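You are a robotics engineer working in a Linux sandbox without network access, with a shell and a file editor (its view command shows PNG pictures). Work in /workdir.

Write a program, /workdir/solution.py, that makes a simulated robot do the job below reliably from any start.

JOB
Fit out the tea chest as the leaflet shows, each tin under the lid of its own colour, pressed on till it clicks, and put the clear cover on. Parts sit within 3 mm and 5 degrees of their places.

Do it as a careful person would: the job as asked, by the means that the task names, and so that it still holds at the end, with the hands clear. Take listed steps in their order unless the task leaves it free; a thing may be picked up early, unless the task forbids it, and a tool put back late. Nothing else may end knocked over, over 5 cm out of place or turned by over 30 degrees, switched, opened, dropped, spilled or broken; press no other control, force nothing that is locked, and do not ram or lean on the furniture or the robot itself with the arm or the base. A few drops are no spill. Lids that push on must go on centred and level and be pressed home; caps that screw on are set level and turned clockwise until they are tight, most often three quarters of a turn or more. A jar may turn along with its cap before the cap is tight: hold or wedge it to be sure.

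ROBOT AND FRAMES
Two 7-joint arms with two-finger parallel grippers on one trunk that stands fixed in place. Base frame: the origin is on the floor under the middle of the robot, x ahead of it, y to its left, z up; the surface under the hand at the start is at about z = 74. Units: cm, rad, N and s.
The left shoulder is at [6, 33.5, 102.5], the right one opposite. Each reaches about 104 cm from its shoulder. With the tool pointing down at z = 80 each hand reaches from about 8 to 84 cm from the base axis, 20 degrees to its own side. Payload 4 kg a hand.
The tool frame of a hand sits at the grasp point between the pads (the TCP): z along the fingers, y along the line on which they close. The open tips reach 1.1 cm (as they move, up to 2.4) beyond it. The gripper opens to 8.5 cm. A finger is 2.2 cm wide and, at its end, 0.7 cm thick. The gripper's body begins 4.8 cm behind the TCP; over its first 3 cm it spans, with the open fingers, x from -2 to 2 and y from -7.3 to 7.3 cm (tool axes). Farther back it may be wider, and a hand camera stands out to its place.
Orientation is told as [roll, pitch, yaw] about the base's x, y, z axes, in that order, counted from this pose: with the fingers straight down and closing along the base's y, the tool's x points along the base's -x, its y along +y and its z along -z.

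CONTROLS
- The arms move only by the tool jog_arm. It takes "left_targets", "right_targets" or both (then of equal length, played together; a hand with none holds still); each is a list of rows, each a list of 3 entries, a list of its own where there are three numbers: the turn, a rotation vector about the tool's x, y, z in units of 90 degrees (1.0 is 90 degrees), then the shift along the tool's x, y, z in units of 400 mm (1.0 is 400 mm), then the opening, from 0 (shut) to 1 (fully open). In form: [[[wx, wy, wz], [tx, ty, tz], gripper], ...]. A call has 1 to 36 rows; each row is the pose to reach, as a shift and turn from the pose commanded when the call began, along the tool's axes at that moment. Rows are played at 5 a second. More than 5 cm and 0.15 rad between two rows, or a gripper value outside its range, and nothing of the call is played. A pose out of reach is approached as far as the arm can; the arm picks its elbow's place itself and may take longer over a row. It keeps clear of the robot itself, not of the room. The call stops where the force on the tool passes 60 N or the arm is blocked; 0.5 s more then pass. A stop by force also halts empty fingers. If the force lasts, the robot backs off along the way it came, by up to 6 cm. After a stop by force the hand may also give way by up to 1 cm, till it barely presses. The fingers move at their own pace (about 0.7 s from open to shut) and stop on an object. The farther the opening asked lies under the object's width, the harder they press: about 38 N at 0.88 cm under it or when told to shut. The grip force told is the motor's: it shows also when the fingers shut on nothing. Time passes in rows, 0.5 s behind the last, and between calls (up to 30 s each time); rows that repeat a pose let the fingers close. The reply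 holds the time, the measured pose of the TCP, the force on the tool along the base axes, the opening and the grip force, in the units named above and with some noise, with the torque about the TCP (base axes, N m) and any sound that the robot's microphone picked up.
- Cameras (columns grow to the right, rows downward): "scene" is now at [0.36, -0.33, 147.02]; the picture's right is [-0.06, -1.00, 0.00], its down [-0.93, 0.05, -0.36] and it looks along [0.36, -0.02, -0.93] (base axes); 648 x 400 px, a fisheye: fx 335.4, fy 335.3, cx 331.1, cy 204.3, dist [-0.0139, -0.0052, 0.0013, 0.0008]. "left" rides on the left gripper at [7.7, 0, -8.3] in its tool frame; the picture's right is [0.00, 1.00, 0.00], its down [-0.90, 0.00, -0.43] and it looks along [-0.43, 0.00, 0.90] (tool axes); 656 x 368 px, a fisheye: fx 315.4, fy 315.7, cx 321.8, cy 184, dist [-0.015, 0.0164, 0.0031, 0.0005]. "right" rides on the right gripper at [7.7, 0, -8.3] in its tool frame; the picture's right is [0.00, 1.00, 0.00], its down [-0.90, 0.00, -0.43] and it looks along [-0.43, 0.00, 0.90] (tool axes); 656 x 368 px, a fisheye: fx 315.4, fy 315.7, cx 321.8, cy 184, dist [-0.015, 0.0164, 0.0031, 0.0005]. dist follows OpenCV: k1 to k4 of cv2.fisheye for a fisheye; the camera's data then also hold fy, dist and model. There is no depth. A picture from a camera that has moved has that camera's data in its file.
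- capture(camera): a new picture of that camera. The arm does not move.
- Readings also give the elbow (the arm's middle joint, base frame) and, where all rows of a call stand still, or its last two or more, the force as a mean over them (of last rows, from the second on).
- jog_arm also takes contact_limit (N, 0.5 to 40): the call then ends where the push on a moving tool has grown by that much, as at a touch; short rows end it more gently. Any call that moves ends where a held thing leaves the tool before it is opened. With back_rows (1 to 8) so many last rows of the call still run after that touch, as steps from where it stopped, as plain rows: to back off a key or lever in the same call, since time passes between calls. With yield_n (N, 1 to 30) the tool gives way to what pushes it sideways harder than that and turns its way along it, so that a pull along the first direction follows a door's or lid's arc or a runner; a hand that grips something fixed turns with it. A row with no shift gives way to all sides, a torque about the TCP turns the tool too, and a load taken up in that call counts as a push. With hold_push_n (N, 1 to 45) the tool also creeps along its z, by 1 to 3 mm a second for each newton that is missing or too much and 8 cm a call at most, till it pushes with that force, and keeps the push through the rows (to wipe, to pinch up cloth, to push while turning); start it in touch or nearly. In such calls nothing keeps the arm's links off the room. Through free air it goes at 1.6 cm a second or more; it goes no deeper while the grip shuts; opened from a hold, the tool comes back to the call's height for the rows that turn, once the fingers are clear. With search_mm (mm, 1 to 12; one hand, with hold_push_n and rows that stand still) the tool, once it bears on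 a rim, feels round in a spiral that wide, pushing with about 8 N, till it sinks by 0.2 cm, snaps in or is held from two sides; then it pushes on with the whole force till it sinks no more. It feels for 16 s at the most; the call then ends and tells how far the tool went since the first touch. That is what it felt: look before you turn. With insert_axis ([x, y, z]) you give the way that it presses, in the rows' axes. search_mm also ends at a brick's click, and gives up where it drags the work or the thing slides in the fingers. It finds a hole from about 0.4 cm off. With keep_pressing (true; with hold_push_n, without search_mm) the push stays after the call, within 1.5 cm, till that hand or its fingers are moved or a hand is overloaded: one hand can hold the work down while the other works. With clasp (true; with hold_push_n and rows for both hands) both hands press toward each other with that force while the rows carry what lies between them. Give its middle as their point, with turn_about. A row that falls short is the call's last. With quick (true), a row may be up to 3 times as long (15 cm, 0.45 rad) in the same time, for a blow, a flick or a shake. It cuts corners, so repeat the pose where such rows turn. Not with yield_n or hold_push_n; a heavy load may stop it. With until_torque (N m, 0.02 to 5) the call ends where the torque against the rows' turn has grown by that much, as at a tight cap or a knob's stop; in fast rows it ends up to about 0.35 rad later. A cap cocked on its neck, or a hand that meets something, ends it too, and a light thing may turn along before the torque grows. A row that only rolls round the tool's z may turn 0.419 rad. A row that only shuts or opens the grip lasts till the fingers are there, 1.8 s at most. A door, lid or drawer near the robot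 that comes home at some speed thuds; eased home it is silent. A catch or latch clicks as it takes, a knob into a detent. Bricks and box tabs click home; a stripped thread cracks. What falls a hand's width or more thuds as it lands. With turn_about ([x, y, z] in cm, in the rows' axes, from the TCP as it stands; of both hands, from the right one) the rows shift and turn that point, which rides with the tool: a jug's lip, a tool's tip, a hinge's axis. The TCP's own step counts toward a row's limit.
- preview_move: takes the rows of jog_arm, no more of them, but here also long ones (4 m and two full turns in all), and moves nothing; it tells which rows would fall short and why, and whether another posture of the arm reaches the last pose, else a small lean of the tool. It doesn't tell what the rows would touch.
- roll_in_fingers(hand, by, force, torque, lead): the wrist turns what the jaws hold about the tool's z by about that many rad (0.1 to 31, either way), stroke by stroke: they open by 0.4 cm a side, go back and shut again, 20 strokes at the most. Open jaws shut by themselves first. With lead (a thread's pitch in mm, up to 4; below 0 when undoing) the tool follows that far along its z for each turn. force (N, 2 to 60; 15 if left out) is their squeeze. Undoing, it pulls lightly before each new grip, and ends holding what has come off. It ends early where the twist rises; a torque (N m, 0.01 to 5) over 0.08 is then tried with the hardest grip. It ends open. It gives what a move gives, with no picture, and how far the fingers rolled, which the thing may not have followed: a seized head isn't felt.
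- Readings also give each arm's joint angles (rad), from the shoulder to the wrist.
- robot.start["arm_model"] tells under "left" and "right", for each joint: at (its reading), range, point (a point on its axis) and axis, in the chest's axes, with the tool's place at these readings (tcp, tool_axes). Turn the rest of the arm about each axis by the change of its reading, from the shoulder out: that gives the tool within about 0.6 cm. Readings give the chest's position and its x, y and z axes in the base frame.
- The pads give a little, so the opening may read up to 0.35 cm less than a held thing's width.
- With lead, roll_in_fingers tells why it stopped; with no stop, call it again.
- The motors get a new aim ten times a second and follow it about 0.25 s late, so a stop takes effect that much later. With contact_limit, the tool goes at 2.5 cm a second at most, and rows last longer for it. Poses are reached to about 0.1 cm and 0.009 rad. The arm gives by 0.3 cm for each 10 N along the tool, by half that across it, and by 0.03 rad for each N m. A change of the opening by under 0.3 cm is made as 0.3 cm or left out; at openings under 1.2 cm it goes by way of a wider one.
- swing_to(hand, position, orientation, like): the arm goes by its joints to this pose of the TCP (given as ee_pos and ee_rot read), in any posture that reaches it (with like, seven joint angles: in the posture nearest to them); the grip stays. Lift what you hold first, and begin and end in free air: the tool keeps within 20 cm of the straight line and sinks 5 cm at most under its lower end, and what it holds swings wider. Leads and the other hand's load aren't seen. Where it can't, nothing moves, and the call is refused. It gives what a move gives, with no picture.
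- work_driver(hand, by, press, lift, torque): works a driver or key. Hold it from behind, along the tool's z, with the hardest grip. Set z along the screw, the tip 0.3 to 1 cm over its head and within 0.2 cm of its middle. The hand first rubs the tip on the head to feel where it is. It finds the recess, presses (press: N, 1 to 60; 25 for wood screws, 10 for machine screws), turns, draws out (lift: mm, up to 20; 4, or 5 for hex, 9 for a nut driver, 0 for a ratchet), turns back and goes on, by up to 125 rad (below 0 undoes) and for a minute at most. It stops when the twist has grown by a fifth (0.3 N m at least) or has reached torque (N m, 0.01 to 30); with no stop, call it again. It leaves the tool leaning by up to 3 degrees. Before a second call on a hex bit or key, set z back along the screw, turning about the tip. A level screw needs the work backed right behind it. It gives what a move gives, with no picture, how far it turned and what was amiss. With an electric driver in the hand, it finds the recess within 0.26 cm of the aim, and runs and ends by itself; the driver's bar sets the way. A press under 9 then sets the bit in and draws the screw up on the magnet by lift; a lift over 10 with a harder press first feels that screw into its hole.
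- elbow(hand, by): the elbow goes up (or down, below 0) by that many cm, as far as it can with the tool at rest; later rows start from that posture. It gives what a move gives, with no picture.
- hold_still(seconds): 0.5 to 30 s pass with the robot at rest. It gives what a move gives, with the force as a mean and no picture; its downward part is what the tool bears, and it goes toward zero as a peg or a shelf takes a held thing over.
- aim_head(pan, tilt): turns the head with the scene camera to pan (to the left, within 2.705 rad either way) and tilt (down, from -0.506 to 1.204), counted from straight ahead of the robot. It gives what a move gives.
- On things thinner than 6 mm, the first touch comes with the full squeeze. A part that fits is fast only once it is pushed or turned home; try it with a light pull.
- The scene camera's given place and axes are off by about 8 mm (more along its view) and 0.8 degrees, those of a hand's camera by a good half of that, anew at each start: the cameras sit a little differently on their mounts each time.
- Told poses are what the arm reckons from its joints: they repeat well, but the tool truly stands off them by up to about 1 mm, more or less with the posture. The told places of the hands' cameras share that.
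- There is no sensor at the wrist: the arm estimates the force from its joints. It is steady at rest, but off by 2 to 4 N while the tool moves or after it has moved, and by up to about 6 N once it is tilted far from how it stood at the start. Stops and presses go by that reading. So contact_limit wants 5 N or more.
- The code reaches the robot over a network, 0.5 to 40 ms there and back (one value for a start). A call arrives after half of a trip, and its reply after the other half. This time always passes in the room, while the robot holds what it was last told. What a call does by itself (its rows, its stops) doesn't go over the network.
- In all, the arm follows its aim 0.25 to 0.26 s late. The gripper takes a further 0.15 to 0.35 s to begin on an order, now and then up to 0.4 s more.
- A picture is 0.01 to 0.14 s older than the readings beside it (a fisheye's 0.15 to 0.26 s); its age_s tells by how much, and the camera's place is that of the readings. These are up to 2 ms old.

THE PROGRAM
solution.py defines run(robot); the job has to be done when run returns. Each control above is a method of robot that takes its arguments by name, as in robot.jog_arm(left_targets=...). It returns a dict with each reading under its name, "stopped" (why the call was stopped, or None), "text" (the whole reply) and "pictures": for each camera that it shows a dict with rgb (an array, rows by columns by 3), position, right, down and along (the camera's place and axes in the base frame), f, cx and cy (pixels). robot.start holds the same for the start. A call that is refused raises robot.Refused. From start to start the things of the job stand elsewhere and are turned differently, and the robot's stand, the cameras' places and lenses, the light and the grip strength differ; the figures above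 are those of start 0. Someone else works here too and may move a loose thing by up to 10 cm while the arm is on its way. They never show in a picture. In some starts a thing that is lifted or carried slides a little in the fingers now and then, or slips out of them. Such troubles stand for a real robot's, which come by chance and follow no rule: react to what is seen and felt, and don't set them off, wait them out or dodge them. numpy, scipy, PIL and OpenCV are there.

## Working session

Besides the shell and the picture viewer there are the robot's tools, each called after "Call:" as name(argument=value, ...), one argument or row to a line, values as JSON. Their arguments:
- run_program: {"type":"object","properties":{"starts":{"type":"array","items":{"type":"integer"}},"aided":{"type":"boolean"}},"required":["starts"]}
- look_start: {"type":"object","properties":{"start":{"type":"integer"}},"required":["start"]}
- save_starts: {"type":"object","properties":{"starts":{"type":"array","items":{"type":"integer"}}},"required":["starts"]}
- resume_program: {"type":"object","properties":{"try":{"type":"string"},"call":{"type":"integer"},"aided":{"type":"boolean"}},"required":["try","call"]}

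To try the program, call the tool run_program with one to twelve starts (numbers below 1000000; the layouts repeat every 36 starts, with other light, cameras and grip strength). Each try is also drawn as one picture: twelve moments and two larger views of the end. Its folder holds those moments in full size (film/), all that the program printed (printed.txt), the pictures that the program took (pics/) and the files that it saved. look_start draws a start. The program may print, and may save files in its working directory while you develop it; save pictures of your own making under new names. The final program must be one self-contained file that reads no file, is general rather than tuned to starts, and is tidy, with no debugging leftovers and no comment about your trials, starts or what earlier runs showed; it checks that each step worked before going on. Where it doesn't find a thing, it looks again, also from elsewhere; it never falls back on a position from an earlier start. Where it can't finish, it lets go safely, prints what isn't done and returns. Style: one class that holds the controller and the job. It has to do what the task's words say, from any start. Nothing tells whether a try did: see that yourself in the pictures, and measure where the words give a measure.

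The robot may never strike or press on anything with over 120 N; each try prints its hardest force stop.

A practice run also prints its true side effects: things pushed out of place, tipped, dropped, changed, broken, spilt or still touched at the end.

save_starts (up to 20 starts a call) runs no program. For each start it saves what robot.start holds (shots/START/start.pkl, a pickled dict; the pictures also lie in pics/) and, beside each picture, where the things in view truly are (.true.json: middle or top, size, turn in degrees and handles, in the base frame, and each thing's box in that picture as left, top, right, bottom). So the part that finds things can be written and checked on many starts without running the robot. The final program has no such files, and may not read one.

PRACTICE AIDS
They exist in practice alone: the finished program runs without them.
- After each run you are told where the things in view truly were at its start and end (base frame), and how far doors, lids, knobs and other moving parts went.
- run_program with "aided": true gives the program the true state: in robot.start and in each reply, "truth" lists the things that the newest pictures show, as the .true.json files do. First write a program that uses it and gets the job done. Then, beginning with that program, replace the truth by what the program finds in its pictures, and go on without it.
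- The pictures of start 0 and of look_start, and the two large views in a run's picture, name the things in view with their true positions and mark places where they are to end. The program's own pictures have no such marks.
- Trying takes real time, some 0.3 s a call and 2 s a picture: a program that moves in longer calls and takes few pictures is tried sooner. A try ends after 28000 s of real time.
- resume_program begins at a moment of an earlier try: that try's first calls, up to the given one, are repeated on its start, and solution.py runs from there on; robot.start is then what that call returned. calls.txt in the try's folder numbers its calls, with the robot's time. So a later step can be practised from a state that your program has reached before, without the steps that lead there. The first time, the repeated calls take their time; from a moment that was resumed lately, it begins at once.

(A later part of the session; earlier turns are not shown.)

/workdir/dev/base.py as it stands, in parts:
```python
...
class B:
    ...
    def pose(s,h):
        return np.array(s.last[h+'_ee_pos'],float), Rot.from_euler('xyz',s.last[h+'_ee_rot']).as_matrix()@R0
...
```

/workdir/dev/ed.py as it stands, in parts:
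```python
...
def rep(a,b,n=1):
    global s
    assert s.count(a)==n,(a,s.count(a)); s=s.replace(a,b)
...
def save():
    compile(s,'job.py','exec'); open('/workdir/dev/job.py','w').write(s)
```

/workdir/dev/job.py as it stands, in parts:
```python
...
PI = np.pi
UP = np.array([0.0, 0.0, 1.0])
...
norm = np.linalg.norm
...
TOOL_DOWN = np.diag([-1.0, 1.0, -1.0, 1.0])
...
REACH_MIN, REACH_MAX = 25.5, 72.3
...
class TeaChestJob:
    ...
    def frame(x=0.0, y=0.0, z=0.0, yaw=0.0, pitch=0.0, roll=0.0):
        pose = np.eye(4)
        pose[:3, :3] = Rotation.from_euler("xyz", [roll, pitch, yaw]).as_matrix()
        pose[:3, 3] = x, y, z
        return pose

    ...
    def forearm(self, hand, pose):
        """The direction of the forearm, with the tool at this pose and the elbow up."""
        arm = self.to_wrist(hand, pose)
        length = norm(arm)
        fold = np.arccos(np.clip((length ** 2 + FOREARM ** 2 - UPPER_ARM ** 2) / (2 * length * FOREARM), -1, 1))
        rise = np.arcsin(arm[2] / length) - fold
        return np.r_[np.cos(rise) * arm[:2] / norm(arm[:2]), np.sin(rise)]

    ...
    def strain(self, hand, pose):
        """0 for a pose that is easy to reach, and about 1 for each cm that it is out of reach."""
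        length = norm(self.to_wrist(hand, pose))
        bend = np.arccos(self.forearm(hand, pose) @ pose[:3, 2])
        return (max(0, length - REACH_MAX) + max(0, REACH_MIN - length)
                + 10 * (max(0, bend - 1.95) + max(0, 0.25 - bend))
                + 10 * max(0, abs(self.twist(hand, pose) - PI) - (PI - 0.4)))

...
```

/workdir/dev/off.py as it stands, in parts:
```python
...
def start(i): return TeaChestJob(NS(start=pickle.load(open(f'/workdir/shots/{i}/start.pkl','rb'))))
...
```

```bash
cd /workdir && cat dev/hook.py dev/mk.py dev/off.py dev/t19.py dev/x4.py dev/sum.sh dev/ed.py dev/show.py
```

```text
# ======================= DEBUG HOOK (dev only) =======================
import pickle, sys, time, base64, traceback
np.set_printoptions(precision=2, suppress=True, linewidth=200)
RESUME = None
ONLY = None
KEEP = ("mount", "held", "opening", "aim", "chest", "rack", "leaflet", "dividers", "tins", "lids", "scoop", "cover", "parts")


class Tap:
    def __init__(s, robot):
        s._r = robot; s.n = 0; s.start = robot.start; s.Refused = robot.Refused; s.truth = robot.start.get("truth"); s.t = 0

    def __getattr__(s, name):
        f = getattr(s._r, name)
        def call(**kw):
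            s.n += 1
            r = f(**kw)
            if r.get("truth"): s.truth = r["truth"]
            s.t = r.get("time_s", s.t)
            if name not in ("capture", "preview_move"):
                hand = s.hand = "left" if "left_targets" in kw else "right" if "right_targets" in kw else kw.get("hand", s.__dict__.get("hand"))
                extra = {k: v for k, v in kw.items() if not k.endswith("_targets")}
                odd = [l for l in r["text"].split("\n") if not l.startswith(("time_s", "left_", "right_", "chest ", "head pan", "left joints allow", "right joints allow"))]
                who = [fr.name for fr in traceback.extract_stack() if fr.name not in ("call", "run", "jog", "<module>")][-2:]
                line = f"  [{s.n}] t{s.t:.0f} {'>'.join(who)} {name if name != 'jog_arm' else len(kw[hand + '_targets'])} {extra or ''}"
                if hand:
                    line += f" {hand[0].upper()} {np.array(r[hand + '_ee_pos'])} {np.round(r[hand + '_ee_rot'], 3).tolist()} F{r[hand + '_wrist_force']} w{r[hand + '_width']} g{r[hand + '_finger_force']}"
                print(line + ("  !! " + " | ".join(odd).split("; the commanded")[0].replace("the force on the tool changed by as much as was asked", "touch") + "".join(" | " + o for o in odd[1:] if o.startswith("heard")) if odd else ""))
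            return r
        return call


def fig(J, p):
    f = J.figures(p)
    return f"({f[0]:.2f} {f[1]:.2f} {f[2]:.2f} | {np.degrees(f[3]):.1f} {np.degrees(f[4]):.1f} {np.degrees(f[5]):.1f})"


class Debug(TeaChestJob):
    def __init__(self, robot):
        super().__init__(Tap(robot))
        self.log = []
        if RESUME:
            d = pickle.loads(base64.b64decode(RESUME))
            self.robot.n = d["n"]
            self.__dict__.update(d["job"])
            if "left_ee_pos" not in self.state:
                self.state = d["state"]
            self.resumed = True

    def snapshot(self, tag, **more):
        job = {k: v for k, v in self.__dict__.items() if k not in ("robot", "state", "log", "resumed")}
        state = {k: v for k, v in self.state.items() if k not in ("pictures", "arm_model")}
        self.log.append(pickle.dumps(dict(n=self.robot.n, tag=tag, job=job, state=state, truth=self.robot.truth, **more)))

    def look(self, camera):
        v = super().look(camera)
        who = [fr.name for fr in traceback.extract_stack() if fr.name not in ("run", "look", "<module>")][-1]
        print(f"  [{self.robot.n}] look {camera} ({who})")
        self.snapshot("look", camera=camera, who=who, lens={k: x for k, x in v.lens.items() if k != "rgb"})
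        return v

    def true_of(self, th):
        n = {"chest": "tea chest", "scoop": "tea scoop", "cover": "clear chest cover", "tin": f"{th.colour} tea tin", "lid": f"{th.colour} tin lid", "long": "long divider", "short": "short divider"}.get(th.kind)
        return [t for t in self.robot.truth or [] if t["name"] == n]

    def versus(self, th, pose):
        c = self.true_of(th)
        if not c: return ""
        h = max(s[6] for s in SOLIDS[th.kind])
        mid = self.apply(pose, (0, 0, h / 2))
        t = min(c, key=lambda t: norm(mid - t["centre"]))
        dy = (np.degrees(self.figures(pose)[3]) - t["yaw"] - (90 if th.kind == "scoop" else 0) + 90) % 180 - 90
        return f" err{mid - t['centre']}" + ("" if th.colour else f" {dy:.1f}deg") + (f" truetilt {t['tilt']}" if t.get("tilt") else "")

    def search(self, view, thing, *a, **k):
        r = super().search(view, thing, *a, **k)
        print(f"    search {thing.name} {r[1]:.2f} {fig(self, r[0])}{self.versus(thing, r[0])}")
        return r

    def fit(self, views, thing, *a, **k):
        r = super().fit(views, thing, *a, **k)
        self.last_fit = None
        print(f"    fit {thing.name} {r[1]:.2f} {fig(self, r[0])}{self.versus(thing, r[0])}" + (f" shift {fig(self, r[2])}" if len(views) > 1 else ""))
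        return r

    def plan(self, part, *a, **k):
        r = super().plan(part, *a, **k)
        print(f"    plan {part.name} {r.hand} cost {r.cost:.1f} pick {fig(self, r.pick @ TOOL_DOWN)}")
        return r

    def offset(self, view, part):
        r = super().offset(view, part)
        print(f"    offset {part.name} {r} {fig(self, inv(self.chest.pose) @ part.pose)}")
        return r

    def holds(self, hand):
        part = self.held[hand]
        r = super().holds(hand)
        if part and not r: print(f"LOST {part.name} call {self.robot.n} at {fig(self, self.tool(hand))}")
        return r

    def measure_grip(self, view, part):
        old = part.grip
        r = super().measure_grip(view, part)
        d = self.figures(inv(old) @ part.grip)
        print(f"    grip {part.name} {r} change {fig(self, inv(old) @ part.grip)}")
        return r

    def install(self, part):
        print(f"=== {part.name} (call {self.robot.n})")
        self.snapshot("install", part=part.name)
        if ONLY and not any(o in part.name for o in ONLY): return
        return super().install(part)

    def take_stock(self):
        if not RESUME: super().take_stock()


def run(robot):
    import io
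    out, sys.stdout = sys.stdout, io.StringIO()
    job = Debug(robot)
    t0 = time.process_time()
    try:
        job.run()
    except Exception:
        traceback.print_exc(file=sys.stdout)
    print("calls", job.robot.n, "cpu", round(time.process_time() - t0), "robot time", job.robot.t)
    pickle.dump(job.log, open("log.pkl", "wb"))
    text, sys.stdout = sys.stdout.getvalue(), out
    open("log.txt", "w").write(text)
    print("\n".join(l for l in text.split("\n") if l and not l.startswith((" ", "==="))) [-500:])
#!/usr/bin/env python3
# mk.py clean | dbg [only=a,b] [resume=RUN:CALL]
import sys,pickle,base64
src=open('/workdir/dev/job.py').read()
if sys.argv[1]!='clean':
    hook=open('/workdir/dev/hook.py').read()
    for a in sys.argv[2:]:
        k,v=a.split('=')
        if k=='only': hook=hook.replace('ONLY = None',f'ONLY = {v.split(",")!r}')
        if k=='resume':
            run,n=v.split(':')
            L=[b for b in pickle.load(open(f'/workdir/runs/{run}/log.pkl','rb')) if (d:=pickle.loads(b))['tag']=='install' and d['n']==int(n)]
            hook=hook.replace('RESUME = None',f'RESUME = {base64.b64encode(L[0]).decode()!r}')
        if k=='extra': hook+=open(v).read()
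    src+=hook
open('/workdir/solution.py','w').write(src)
compile(src,'solution.py','exec'); print('ok',len(src.split('\n')))
import sys,pickle,json,glob,time; sys.path.insert(0,'/workdir/dev')
import numpy as np, cv2
from types import SimpleNamespace as NS
import job; from job import *
np.set_printoptions(precision=2,suppress=True,linewidth=170)
def start(i): return TeaChestJob(NS(start=pickle.load(open(f'/workdir/shots/{i}/start.pkl','rb'))))
def draw(J,view,kind,pose,im=None,s=2,col=None):
    if im is None: im=cv2.resize((255*(view.rgb[:,:,::-1]/255.)**0.75).astype(np.uint8),None,fx=s,fy=s,interpolation=cv2.INTER_CUBIC)
    if kind is None: return im
    e=J.outline(kind,J.apply(inv(pose),view.pose[:3,3]))
    for u,k in zip(J.project(view,J.apply(pose,e[:,:3])),e[:,9]):
        cv2.circle(im,tuple(int(round(x*16)) for x in (u+0.5)*s-0.5),12,col or [(255,0,255),(255,255,0),(0,255,255),(0,255,0),(0,0,255)][int(k)],-1,cv2.LINE_AA,4)
    return im
import os
def logs(run):
    """snapshots of a run; looks get .view and .J"""
    d=f'/workdir/runs/{run}'; L=[pickle.loads(b) for b in pickle.load(open(d+'/log.pkl','rb'))]
    files=[f for f in sorted(glob.glob(d+'/pics/*.png')) if not os.path.basename(f).startswith('000')]
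    looks=[l for l in L if l['tag']=='look']
    for l,f in zip(looks[::-1],files[::-1]): l['file']=f
    return L
def revive(l,cls=None):
    J=TeaChestJob.__new__(cls or TeaChestJob); J.__dict__.update(pickle.loads(pickle.dumps(l['job']))); J.state=l['state']; J.truth=l['truth']
    if 'file' not in l: return J
    return J,J.view_of(l['camera'],dict(l['lens'],rgb=cv2.imread(l['file'])[:,:,::-1]))
def at(run,n): return revive([l for l in logs(run) if l['tag']=='look' and l['n']==n][0])

def truth_of(J,th,pose):
    n={"chest":"tea chest","scoop":"tea scoop","cover":"clear chest cover","tin":f"{th.colour} tea tin","lid":f"{th.colour} tin lid","long":"long divider","short":"short divider"}.get(th.kind)
    c=[t for t in J.truth or [] if t['name']==n]
    if not c: return None
    mid=J.apply(pose,(0,0,max(s[6] for s in SOLIDS[th.kind])/2)); t=min(c,key=lambda t:norm(mid-t['centre']))
    return (mid-t['centre'])@pose[:3,:3], t
# offline test of search_fallen on the drop runs
from off import *
def cases(runs):
    for run in runs:
        L=[l for l in logs(run) if l['tag']=='look' and l['who']=='survey' and 'dropped' in l['job']]
        for i in range(0,len(L),4): yield run,L[i:i+4]
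def load(ls):
    J=revive(ls[-1])[0]; views=[revive(l)[1] for l in ls]; name,idx,spot=J.dropped
    return J,views,J.parts[idx],spot
def overlay(J,v,part,pose,tag):
    im=draw(J,v,None,None,s=1); sol=SOLIDS[part.kind][:1] if part.kind=='cover' else SOLIDS[part.kind]
    P=[]
    for x,y,a,b,r,lo,hi in sol:
        if r: P+=[(x+r*np.cos(t),y+r*np.sin(t),z) for t in np.arange(30)*PI/15 for z in (lo,hi)]
        else: P+=[(x+s*a,y+j*b,z) for s in np.linspace(-1,1,21) for j in (-1,1) for z in (lo,hi)]
    P=np.array(P); U=J.project(v,J.apply(pose,P)); c=U.mean(0); k=1.6 if part.kind in HALF_LENGTH else 2.4
    if part.kind=='long': k=1.1
    M=np.array([[k,0,160-k*c[0]],[0,k,130-k*c[1]]]); im=cv2.warpAffine(im,M,(320,260),flags=cv2.INTER_CUBIC)
    for u,p in zip(U,P): cv2.circle(im,tuple(int(x*16) for x in M@[*u,1]),14,(0,0,255) if p[2]>0.1 else (255,255,0),-1,cv2.LINE_AA,4)
    cv2.putText(im,tag,(3,12),0,0.45,(0,255,255)); return im
if __name__=='__main__':
    ims=[]
    for run,ls in cases(sys.argv[1:]):
        J,views,part,spot=load(ls); t=time.time()
        pose,q=J.search_fallen(views,part,spot,15); t=time.time()-t
        if hasattr(J,'settled') and q>0.1: pose=J.settled(views,part,pose)
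        r=truth_of(J,part,pose)
        print(run,ls[-1]['n'],part.name,f'q {q:.2f} tilt {np.degrees(np.arccos(np.clip(pose[2,2],-1,1))):.0f}',(pose[:3,:3]@r[0],r[1]['tilt']) if r else '',f'{t:.1f}s')
        ims.append(overlay(J,views[1],part,pose,f"{run[-7:]}:{ls[-1]['n']}"))
    while len(ims)%4: ims.append(0*ims[0])
    cv2.imwrite('/tmp/a.png',np.vstack([np.hstack(ims[i:i+4]) for i in range(0,len(ims),4)]))

class Debug(Debug):
    """drop parts on purpose and photograph them"""
    def run(self):
        self.take_stock()
        rng = np.random.default_rng(int(self.chest.pose[0, 3] * 10))
        D, T, L = self.dividers, list(self.tins.values()), list(self.lids.values())
        jobs = [(T[4], "free", 0.7), (T[5], "chest", 0.3),
                (L[rng.integers(4)], "flip", 0), (L[4], "flip", 0), (L[5], "flip", 0), (self.scoop, "here", 1.0)]
        for part, where, tilt in jobs:
            print(f"=== {part.name} (call {self.robot.n})")
            try:
                hand = self.pick(part)
            except RuntimeError as e:
                print("Stopped", e); continue
            if not hand: continue
            tool = self.tool(hand)
            b = self.bearings(tool)
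            if where == "free": b[:2] = self.free_place(hand, part)[:2, 3]
            if where == "chest": b[:2] = self.chest.pose[:2, 3] + rng.uniform(-4, 4, 2)
            if where == "here": b[:2] += rng.uniform(-1, 1, 2) - (max(0, b[0] - 68), 0)
            a = rng.uniform(0, 2 * PI) if part.kind == "tin" else b[3]
            b[4:] = tilt * np.cos(a), tilt * np.sin(a)
            if part.kind == "tin" and where == "here": b[4:] = tilt * np.sign(rng.normal()), -0.2
            goal = self.posed(b)
            if where == "flip":
                goal = self.frame(68, SIDE[hand] * rng.uniform(24, 44), 90, PI, 1.85) @ TOOL_DOWN
            goal = self.raised(goal, max(0, CLEAR - self.apply(goal, self.bulk(hand))[:, 2].min()))
            self.travel(hand, goal)
            spot = (self.tool(hand) @ part.grip)[:3, 3]; spot[2] = TABLE + 2
            self.held[hand] = None
            self.set_opening(hand, 8.5)
            self.travel(hand, self.frame(*goal[:2, 3], 95, self.yaw(goal)) @ TOOL_DOWN if goal[0, 3] < 72 else self.raised(goal, 5))
            self.state = self.robot.hold_still(seconds=1)
            c = self.true_of(part)
            if c:
                t = min(c, key=lambda t: norm(spot - t["centre"]) - t["tilt"]); spot[:2] = np.array(t["centre"])[:2] + rng.uniform(-2, 2, 2)
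            part.pose = None
            self.dropped = part.name, [p is part for p in self.parts].index(True), spot
            self.survey(hand, spot, 24)
            c = self.true_of(part)
            print("DROP", part.name, self.robot.n, where, [(t["centre"], t["tilt"]) for t in c if norm(spot - t["centre"]) < 12 and t["tilt"]][:1])
#!/bin/bash
# short digest of a run's log: odd events only
for d in "$@"; do echo "#### $d"; python3 - "$d" <<'P'
import sys,re
L=open(f'/workdir/runs/{sys.argv[1]}/log.txt').read().split('\n')
cur='stock'; n={}; offs={}
for l in L:
    if l.startswith('==='): cur=l[4:]; n[cur]=dict(look=0,find=0,pd=0,adj=0); offs[cur]=[]
    elif cur in n:
        if '] look' in l: n[cur]['look']+=1
        if 'find>' in l or '(look_at)' in l and False: n[cur]['find']+=1
        if 'put_down>move' in l: n[cur]['pd']+=1
        if l.startswith('    offset'): m=re.search(r' (None|[\d.e-]+) \(',l); offs[cur].append(m.group(1)[:4])
    if l.startswith(('LOST','Stopped','Trace','Not done')): print('  ',cur,'::',l[:150])
    m=re.search(r'grip .* (True|False) change \((\S+) (\S+) (\S+) \| (\S+) (\S+) (\S+)\)',l)
    if m and (m.group(1)=='False' or max(abs(float(m.group(i))) for i in (2,3,4))>0.25 or abs(float(m.group(6)))>2): print('  ',cur,'::',l.strip())
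print('  '+'; '.join(f"{k.split(' (')[0].replace(' divider','')}@{k.split('call ')[1][:-1]} L{v['look']}{' PD%d'%v['pd'] if v['pd'] else ''} {'/'.join(offs[k])}" for k,v in n.items()))
P
done
s=open('/workdir/dev/job.py').read()
def rep(a,b,n=1):
    global s
    assert s.count(a)==n,(a,s.count(a)); s=s.replace(a,b)
def between(a,b,new):
    global s
    assert s.count(a)==1,(a,s.count(a))
    i=s.index(a); j=s.index(b,i); s=s[:i]+new+s[j:]
def save():
    compile(s,'job.py','exec'); open('/workdir/dev/job.py','w').write(s)
# show.py run:call ... -> /tmp/a.png (2 columns)
from off import *
ims=[]
for a in sys.argv[1:]:
    run,n=a.split(':'); l=[l for l in logs(run) if l['tag']=='look' and l['n']==int(n)][0]
    im=cv2.imread(l['file']); im=(255*(im/255.)**0.75).astype(np.uint8); im=cv2.copyMakeBorder(im,0,400-im.shape[0],0,656-im.shape[1],0) if im.shape[0]<400 else cv2.copyMakeBorder(im,0,0,0,656-im.shape[1],0)
    cv2.putText(im,a,(5,15),0,0.5,(0,255,255)); ims.append(im)
if len(ims)%2: ims.append(0*ims[0])
cv2.imwrite('/tmp/a.png',np.vstack([np.hstack(ims[i:i+2]) for i in range(0,len(ims),2)]))
```

```bash
cd /workdir && cd dev && python3 - <<'P'
from ed import *
rep('''        bend = np.arccos(self.forearm(hand, pose) @ pose[:3, 2])
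        return (max(0, length - REACH_MAX) + max(0, REACH_MIN - length)
                + 10 * (max(0, bend - 1.95) + max(0, 0.25 - bend))
''','''        forearm = self.forearm(hand, pose)
        bend = np.arccos(forearm @ pose[:3, 2])
        level = np.cross(UP, forearm) / norm(forearm[:2])
        folded = np.cross(forearm, pose[:3, 2]) @ level + abs(pose[:3, 2] @ level)
        return (max(0, length - REACH_MAX) + max(0, REACH_MIN - length)
                + 10 * (max(0, bend - 1.95) + max(0, 0.25 - min(bend, folded)))
''')
save()
P
python3 - <<'P'
import sys; sys.path.insert(0,'/workdir/dev')
from off import *
J=start(0)
for x in (30,45,60,75,85):
    p=J.frame(x,25,80,PI)@TOOL_DOWN
    f=J.forearm('left',p); lv=np.cross(UP,f)/norm(f[:2]); print(x,f,np.cross(f,p[:3,2])@lv,J.strain('left',p))
P
cd /workdir; python3 dev/mk.py dbg; ls runs/014_start1 runs/014_start1/film
```

```text
30 [ 0.26 -0.09 -0.96] 0.2758451301043317 0
45 [ 0.52 -0.11 -0.85] 0.5291866501114719 0
60 [ 0.75 -0.12 -0.65] 0.7617645290903726 0
75 [ 0.96 -0.12 -0.24] 0.9715885209873419 0
85 [ 0.99 -0.1   0.11] 0.994389587831363 7.582992557865538
ok 1386
runs/014_start1:
calls.txt
film
film.png
log.pkl
log.txt
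pics
printed.txt
solution.py

runs/014_start1/film:
00_0s.png
01_21s.png
02_52s.png
03_80s.png
04_108s.png
05_137s.png
06_188s.png
07_238s.png
08_297s.png
09_371s.png
10_461s.png
11_566s.png
```

Call:
run_program(
  starts=[0,3,6,7,8,10,11],
  aided=true,
)

```text
start 0: the program ran to its end; ended at 592 s after 361 calls; force stops 0; side effects: none; picture: runs/017_start0/film.png
truly, at the start (base frame, cm): tea chest middle [50.7, 1.6, 76.1], turned -79.0 degrees; short divider middle [61.6, 26.9, 77.5], turned -91.0 degrees; short divider middle [64.6, 26.8, 77.5], turned -91.0 degrees; short divider middle [67.6, 26.8, 77.5], turned -91.0 degrees; long divider middle [70.6, 26.7, 77.5], turned -91.0 degrees; red tea tin middle [56.4, 53.4, 76.6], turned -93.0 degrees; green tea tin middle [30.5, 16.1, 76.6], turned 10.0 degrees; yellow tea tin middle [28.3, 40.9, 76.6], turned 19.0 degrees; blue tea tin middle [50.2, 34.6, 76.6], turned -108.0 degrees; white tea tin middle [54.9, 22.3, 76.6], turned 67.0 degrees; purple tea tin middle [56.4, 44.7, 76.6], turned 112.0 degrees; tea scoop middle [69.8, 6.8, 75.1], turned -161.0 degrees; clear chest cover middle [79.7, -35.8, 77.0], turned 78.0 degrees; red tin lid middle [45.9, -39.9, 74.6], turned -133.0 degrees; green tin lid middle [62.5, -49.6, 74.6], turned 58.0 degrees; yellow tin lid middle [41.2, -23.0, 74.6], turned 61.0 degrees
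truly, at the end (base frame, cm): tea chest middle [50.7, 1.6, 76.1], turned -79.0 degrees; short divider middle [49.6, 7.1, 76.4], turned -169.0 degrees; short divider middle [50.9, 0.7, 76.4], turned -169.0 degrees; short divider middle [52.2, -5.7, 76.4], turned -169.0 degrees; long divider middle [50.3, 3.4, 76.4], turned -79.0 degrees; red tea tin middle [52.2, 10.8, 77.3], turned -136.0 degrees; green tea tin middle [53.4, 4.5, 77.3], turned 14.0 degrees; yellow tea tin middle [54.7, -1.9, 77.3], turned -42.0 degrees; blue tea tin middle [45.7, 9.5, 77.3], turned -147.0 degrees; white tea tin middle [47.1, 3.1, 77.3], turned 42.0 degrees; purple tea tin middle [48.3, -3.1, 77.3], turned 56.0 degrees; tea scoop middle [52.7, -8.5, 75.8], turned -79.0 degrees; clear chest cover middle [50.6, 1.5, 79.8], turned 101.0 degrees; red tin lid middle [52.2, 10.8, 79.6], turned -85.0 degrees; green tin lid middle [53.4, 4.5, 79.6], turned 104.0 degrees; yellow tin lid middle [54.7, -1.9, 79.6], turned 83.0 degrees
The tea chest is fitted out.
calls 361 cpu 47 robot time 591.7

start 3: the program ran to its end; ended at 784 s after 491 calls; force stops 0; side effects: none; picture: runs/017_start3/film.png
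truly, at the start (base frame, cm): tea chest middle [58.0, 3.4, 76.1], turned -95.0 degrees; short divider middle [64.0, 31.8, 77.5], turned -90.0 degrees; short divider middle [67.0, 31.8, 77.5], turned -90.0 degrees; short divider middle [70.0, 31.8, 77.5], turned -90.0 degrees; long divider middle [73.0, 31.8, 77.5], turned -90.0 degrees; red tea tin middle [38.0, 7.6, 76.6], turned 20.0 degrees; green tea tin middle [57.3, 25.6, 76.6], turned -174.0 degrees; yellow tea tin middle [28.4, 24.9, 76.6], turned -15.0 degrees; blue tea tin middle [47.0, 52.6, 76.6], turned 179.0 degrees; white tea tin middle [54.1, 38.7, 76.6], turned 176.0 degrees; purple tea tin middle [40.8, 22.4, 76.6], turned -12.0 degrees; tea scoop middle [72.3, -3.2, 75.1], turned -4.0 degrees; clear chest cover middle [74.4, -35.7, 77.0], turned 93.0 degrees; red tin lid middle [58.8, -28.3, 74.6], turned 83.0 degrees; green tin lid middle [49.1, -33.8, 74.6], turned -132.0 degrees; yellow tin lid middle [36.6, -3.6, 74.6], turned -103.0 degrees
truly, at the end (base frame, cm): tea chest middle [58.0, 3.4, 76.1], turned -95.0 degrees; short divider middle [58.4, 9.0, 76.4], turned 175.0 degrees; short divider middle [57.9, 2.5, 76.4], turned 175.0 degrees; short divider middle [57.3, -3.9, 76.4], turned 175.0 degrees; long divider middle [58.1, 5.3, 76.4], turned -95.0 degrees; red tea tin middle [62.0, 12.0, 77.3], turned 40.0 degrees; green tea tin middle [61.4, 5.5, 77.3], turned 165.0 degrees; yellow tea tin middle [60.8, -1.0, 77.3], turned -28.0 degrees; blue tea tin middle [55.5, 12.6, 77.3], turned 130.0 degrees; white tea tin middle [54.8, 5.9, 77.3], turned 135.0 degrees; purple tea tin middle [54.5, -0.4, 77.3], turned -33.0 degrees; tea scoop middle [57.1, -6.7, 75.8], turned -95.0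 degrees; clear chest cover middle [48.1, -32.9, 77.0], turned 45.0 degrees; red tin lid middle [62.0, 12.0, 79.6], turned 157.0 degrees; green tin lid middle [61.5, 5.6, 79.7], turned -94.0 degrees; yellow tin lid middle [60.8, -1.0, 79.6], turned -120.0 degrees
Stopped: the cover could not be put in its place
Not done: cover
calls 491 cpu 79 robot time 783.7

start 6: the program ran to its end; ended at 877 s after 522 calls; force stops 0; side effects: none; picture: runs/017_start6/film.png
truly, at the start (base frame, cm): tea chest middle [57.4, 2.1, 76.1], turned -86.0 degrees; short divider middle [66.2, 25.3, 77.5], turned -87.0 degrees; short divider middle [69.2, 25.5, 77.5], turned -87.0 degrees; short divider middle [72.2, 25.6, 77.5], turned -87.0 degrees; long divider middle [75.2, 25.8, 77.5], turned -87.0 degrees; red tea tin middle [72.4, -1.0, 76.6], turned 39.0 degrees; green tea tin middle [44.4, 44.4, 76.6], turned -113.0 degrees; yellow tea tin middle [66.8, 43.0, 76.6], turned -179.0 degrees; blue tea tin middle [38.2, 24.7, 76.6], turned 83.0 degrees; white tea tin middle [40.5, 15.5, 76.6], turned -103.0 degrees; purple tea tin middle [57.2, 27.9, 76.6], turned -75.0 degrees; tea scoop middle [83.3, 38.5, 75.1], turned 88.0 degrees; clear chest cover middle [78.9, -35.1, 77.0], turned -40.0 degrees; red tin lid middle [51.5, -46.5, 74.6], turned 28.0 degrees; green tin lid middle [29.8, -26.3, 74.6], turned -57.0 degrees; yellow tin lid middle [46.2, -22.3, 74.6], turned 178.0 degrees
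truly, at the end (base frame, cm): tea chest middle [57.4, 2.1, 76.1], turned -86.0 degrees; short divider middle [57.0, 7.7, 76.4], turned -176.0 degrees; short divider middle [57.4, 1.2, 76.4], turned -176.0 degrees; short divider middle [57.8, -5.3, 76.4], turned -176.0 degrees; long divider middle [57.2, 3.9, 76.4], turned -86.0 degrees; red tea tin middle [60.1, 11.2, 77.3], turned 55.0 degrees; green tea tin middle [60.5, 4.7, 77.3], turned -164.0 degrees; yellow tea tin middle [60.7, -1.9, 77.3], turned 138.0 degrees; blue tea tin middle [53.5, 10.8, 77.3], turned 69.0 degrees; white tea tin middle [54.0, 4.3, 77.3], turned -108.0 degrees; purple tea tin middle [54.4, -2.2, 77.3], turned -104.0 degrees; tea scoop middle [58.0, -8.0, 75.8], turned -86.0 degrees; clear chest cover middle [51.0, -36.0, 77.0], turned -105.0 degrees; red tin lid middle [60.1, 11.2, 79.6], turned 79.0 degrees; green tin lid middle [60.5, 4.7, 79.6], turned -9.0 degrees; yellow tin lid middle [60.7, -1.9, 79.6], turned 172.0 degrees
Stopped: the cover could not be put in its place
Not done: cover
calls 522 cpu 82 robot time 876.7

start 7: the program ran to its end; ended at 621 s after 360 calls; force stops 0; side effects: none; picture: runs/017_start7/film.png
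truly, at the start (base frame, cm): tea chest middle [48.6, 3.4, 76.1], turned 174.0 degrees; short divider middle [63.2, 34.4, 77.5], turned -95.0 degrees; short divider middle [66.2, 34.1, 77.5], turned -95.0 degrees; short divider middle [69.2, 33.9, 77.5], turned -95.0 degrees; long divider middle [72.2, 33.6, 77.5], turned -95.0 degrees; red tea tin middle [47.4, 36.1, 76.6], turned -40.0 degrees; green tea tin middle [39.0, 19.9, 76.6], turned 119.0 degrees; yellow tea tin middle [88.5, 38.3, 76.6], turned 72.0 degrees; blue tea tin middle [38.1, 47.2, 76.6], turned -76.0 degrees; white tea tin middle [55.1, 26.8, 76.6], turned 96.0 degrees; purple tea tin middle [62.2, 51.2, 76.6], turned -115.0 degrees; tea scoop middle [70.1, 11.3, 75.1], turned -22.0 degrees; clear chest cover middle [81.0, -25.0, 77.0], turned 12.0 degrees; red tin lid middle [52.2, -30.2, 74.6], turned -84.0 degrees; green tin lid middle [61.3, -22.7, 74.6], turned 103.0 degrees; yellow tin lid middle [54.6, -40.9, 74.6], turned -173.0 degrees
truly, at the end (base frame, cm): tea chest middle [48.6, 3.4, 76.1], turned 174.0 degrees; short divider middle [54.2, 2.8, 76.4], turned -96.0 degrees; short divider middle [47.7, 3.5, 76.4], turned -96.0 degrees; short divider middle [41.3, 4.1, 76.4], turned -96.0 degrees; long divider middle [50.5, 3.1, 76.4], turned 174.0 degrees; red tea tin middle [57.0, -0.8, 77.3], turned -81.0 degrees; green tea tin middle [50.6, 0.0, 77.3], turned 113.0 degrees; yellow tea tin middle [44.2, 0.6, 77.3], turned -31.0 degrees; blue tea tin middle [57.7, 5.8, 77.3], turned -137.0 degrees; white tea tin middle [51.2, 6.5, 77.3], turned 66.0 degrees; purple tea tin middle [44.8, 7.0, 77.3], turned -171.0 degrees; tea scoop middle [38.5, 4.6, 75.8], turned 174.0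 degrees; clear chest cover middle [48.6, 3.4, 79.8], turned -7.0 degrees; red tin lid middle [57.0, -0.8, 79.6], turned -56.0 degrees; green tin lid middle [50.6, 0.0, 79.6], turned 119.0 degrees; yellow tin lid middle [44.2, 0.6, 79.6], turned -121.0 degrees
The tea chest is fitted out.
calls 360 cpu 44 robot time 620.5

start 8: the program ran to its end; ended at 828 s after 503 calls; force stops 0; side effects: none; picture: runs/017_start8/film.png
truly, at the start (base frame, cm): tea chest middle [57.5, 2.0, 76.1], turned -90.0 degrees; short divider middle [62.3, 34.7, 77.5], turned -117.0 degrees; short divider middle [64.9, 33.4, 77.5], turned -117.0 degrees; short divider middle [67.6, 32.0, 77.5], turned -117.0 degrees; long divider middle [70.3, 30.7, 77.5], turned -117.0 degrees; red tea tin middle [43.8, 12.7, 76.6], turned 34.0 degrees; green tea tin middle [33.5, 13.5, 76.6], turned 46.0 degrees; yellow tea tin middle [81.7, 33.3, 76.6], turned 31.0 degrees; blue tea tin middle [46.1, 35.2, 76.6], turned 127.0 degrees; white tea tin middle [34.9, -1.4, 76.6], turned -129.0 degrees; purple tea tin middle [49.6, 49.0, 76.6], turned 8.0 degrees; tea scoop middle [72.4, 10.5, 75.1], turned -40.0 degrees; clear chest cover middle [76.5, -34.6, 77.0], turned -122.0 degrees; red tin lid middle [38.7, -42.3, 74.6], turned 94.0 degrees; green tin lid middle [47.9, -41.2, 74.6], turned 2.0 degrees; yellow tin lid middle [41.4, -24.0, 74.6], turned 14.0 degrees
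truly, at the end (base frame, cm): tea chest middle [57.5, 2.0, 76.1], turned -90.0 degrees; short divider middle [57.5, 7.6, 76.4], turned -180.0 degrees; short divider middle [57.5, 1.1, 76.4], turned 180.0 degrees; short divider middle [57.5, -5.5, 76.4], turned 180.0 degrees; long divider middle [57.5, 3.8, 76.4], turned -90.0 degrees; red tea tin middle [60.7, 10.8, 77.3], turned 48.0 degrees; green tea tin middle [60.7, 4.5, 77.3], turned 58.0 degrees; yellow tea tin middle [60.7, -2.2, 77.3], turned 6.0 degrees; blue tea tin middle [54.2, 11.0, 77.3], turned 92.0 degrees; white tea tin middle [54.3, 4.4, 77.3], turned -142.0 degrees; purple tea tin middle [54.2, -2.1, 77.3], turned -40.0 degrees; tea scoop middle [57.5, -8.1, 75.8], turned -90.0 degrees; clear chest cover middle [51.0, -36.1, 77.0], turned -120.0 degrees; red tin lid middle [60.7, 10.8, 79.6], turned 150.0 degrees; green tin lid middle [60.7, 4.5, 79.6], turned 46.0 degrees; yellow tin lid middle [60.7, -2.2, 79.6], turned 27.0 degrees
Stopped: the cover could not be put in its place
Not done: cover
calls 503 cpu 80 robot time 827.9

start 10: the program ran to its end; ended at 118 s after 60 calls; force stops 0; side effects: none; picture: runs/017_start10/film.png
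truly, at the start (base frame, cm): tea chest middle [40.8, -3.4, 76.1], turned 178.0 degrees; short divider middle [70.8, 26.5, 77.5], turned -96.0 degrees; short divider middle [73.8, 26.2, 77.5], turned -96.0 degrees; short divider middle [76.7, 25.9, 77.5], turned -96.0 degrees; long divider middle [79.7, 25.5, 77.5], turned -96.0 degrees; red tea tin middle [51.7, 27.9, 76.6], turned 19.0 degrees; green tea tin middle [59.9, 18.8, 76.6], turned 70.0 degrees; yellow tea tin middle [50.9, 12.0, 76.6], turned 147.0 degrees; blue tea tin middle [41.9, 34.9, 76.6], turned -80.0 degrees; white tea tin middle [63.3, 36.5, 76.6], turned 145.0 degrees; purple tea tin middle [72.3, 11.4, 76.6], turned 97.0 degrees; tea scoop middle [67.0, 0.0, 75.1], turned 117.0 degrees; clear chest cover middle [83.3, -32.7, 77.0], turned 7.0 degrees; red tin lid middle [56.1, -33.8, 74.6], turned -60.0 degrees; green tin lid middle [62.2, -20.4, 74.6], turned 84.0 degrees; yellow tin lid middle [38.5, -22.2, 74.6], turned 106.0 degrees
truly, at the end (base frame, cm): tea chest middle [40.8, -3.4, 76.1], turned 178.0 degrees; short divider middle [63.5, 18.6, 75.6], turned -93.0 degrees; short divider middle [73.8, 26.2, 77.5], turned -96.0 degrees; short divider middle [76.7, 25.9, 77.5], turned -96.0 degrees; long divider middle [79.7, 25.5, 77.5], turned -96.0 degrees; red tea tin middle [51.7, 27.9, 76.6], turned 19.0 degrees; green tea tin middle [59.9, 18.8, 76.6], turned 70.0 degrees; yellow tea tin middle [50.9, 12.0, 76.6], turned 147.0 degrees; blue tea tin middle [41.9, 34.9, 76.6], turned -80.0 degrees; white tea tin middle [63.3, 36.5, 76.6], turned 145.0 degrees; purple tea tin middle [72.3, 11.4, 76.6], turned 97.0 degrees; tea scoop middle [67.0, 0.0, 75.1], turned 117.0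 degrees; clear chest cover middle [83.3, -32.7, 77.0], turned 7.0 degrees; red tin lid middle [56.1, -33.8, 74.6], turned -60.0 degrees; green tin lid middle [62.2, -20.4, 74.6], turned 84.0 degrees; yellow tin lid middle [38.5, -22.2, 74.6], turned 106.0 degrees
LOST short divider call 35 at (59.88 12.96 86.31 | 85.0 -0.1 180.0)
Stopped: the short divider could not be measured
Not done: short divider, short divider, short divider, long divider, red tin, green tin, yellow tin, blue tin, white tin, purple tin, red lid, green lid, yellow lid, blue lid, white lid, purple lid, scoop, cover
calls 60 cpu 17 robot time 118.5

start 11: the program ran to its end; ended at 565 s after 325 calls; force stops 0; side effects: none; picture: runs/017_start11/film.png
truly, at the start (base frame, cm): tea chest middle [44.1, -11.8, 76.1], turned -179.0 degrees; short divider middle [56.2, 20.8, 77.5], turned -112.0 degrees; short divider middle [59.0, 19.7, 77.5], turned -112.0 degrees; short divider middle [61.7, 18.6, 77.5], turned -112.0 degrees; long divider middle [64.5, 17.5, 77.5], turned -112.0 degrees; red tea tin middle [67.0, 40.7, 76.6], turned 94.0 degrees; green tea tin middle [73.9, 10.0, 76.6], turned -96.0 degrees; yellow tea tin middle [40.9, 13.7, 76.6], turned 79.0 degrees; blue tea tin middle [42.4, 38.7, 76.6], turned 100.0 degrees; white tea tin middle [51.7, 3.8, 76.6], turned -58.0 degrees; purple tea tin middle [37.4, 26.4, 76.6], turned 91.0 degrees; tea scoop middle [68.7, -1.1, 75.1], turned 12.0 degrees; clear chest cover middle [79.5, -47.1, 77.0], turned -106.0 degrees; red tin lid middle [55.0, -26.1, 74.6], turned -147.0 degrees; green tin lid middle [35.1, -43.2, 74.6], turned -112.0 degrees; yellow tin lid middle [71.0, -16.5, 74.6], turned 158.0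 degrees
truly, at the end (base frame, cm): tea chest middle [44.1, -11.7, 76.1], turned -179.0 degrees; short divider middle [49.7, -11.7, 76.4], turned 91.0 degrees; short divider middle [43.2, -11.8, 76.4], turned -89.0 degrees; short divider middle [36.7, -11.8, 76.4], turned -89.0 degrees; long divider middle [46.0, -11.7, 76.4], turned -179.0 degrees; red tea tin middle [52.9, -14.9, 77.3], turned 36.0 degrees; green tea tin middle [46.4, -15.0, 77.3], turned -118.0 degrees; yellow tea tin middle [40.0, -15.1, 77.3], turned 54.0 degrees; blue tea tin middle [52.8, -8.5, 77.3], turned 40.0 degrees; white tea tin middle [46.4, -8.6, 77.3], turned -70.0 degrees; purple tea tin middle [39.9, -8.6, 77.3], turned 58.0 degrees; tea scoop middle [34.0, -11.9, 75.8], turned -180.0 degrees; clear chest cover middle [44.2, -11.8, 79.8], turned 1.0 degrees; red tin lid middle [52.9, -14.9, 79.6], turned -150.0 degrees; green tin lid middle [46.4, -15.0, 79.6], turned -76.0 degrees; yellow tin lid middle [40.0, -15.1, 79.6], turned 166.0 degrees
LOST yellow lid call 217 at (64.20 -16.61 84.53 | 45.5 0.0 179.7)
The tea chest is fitted out.
calls 325 cpu 45 robot time 564.8
```

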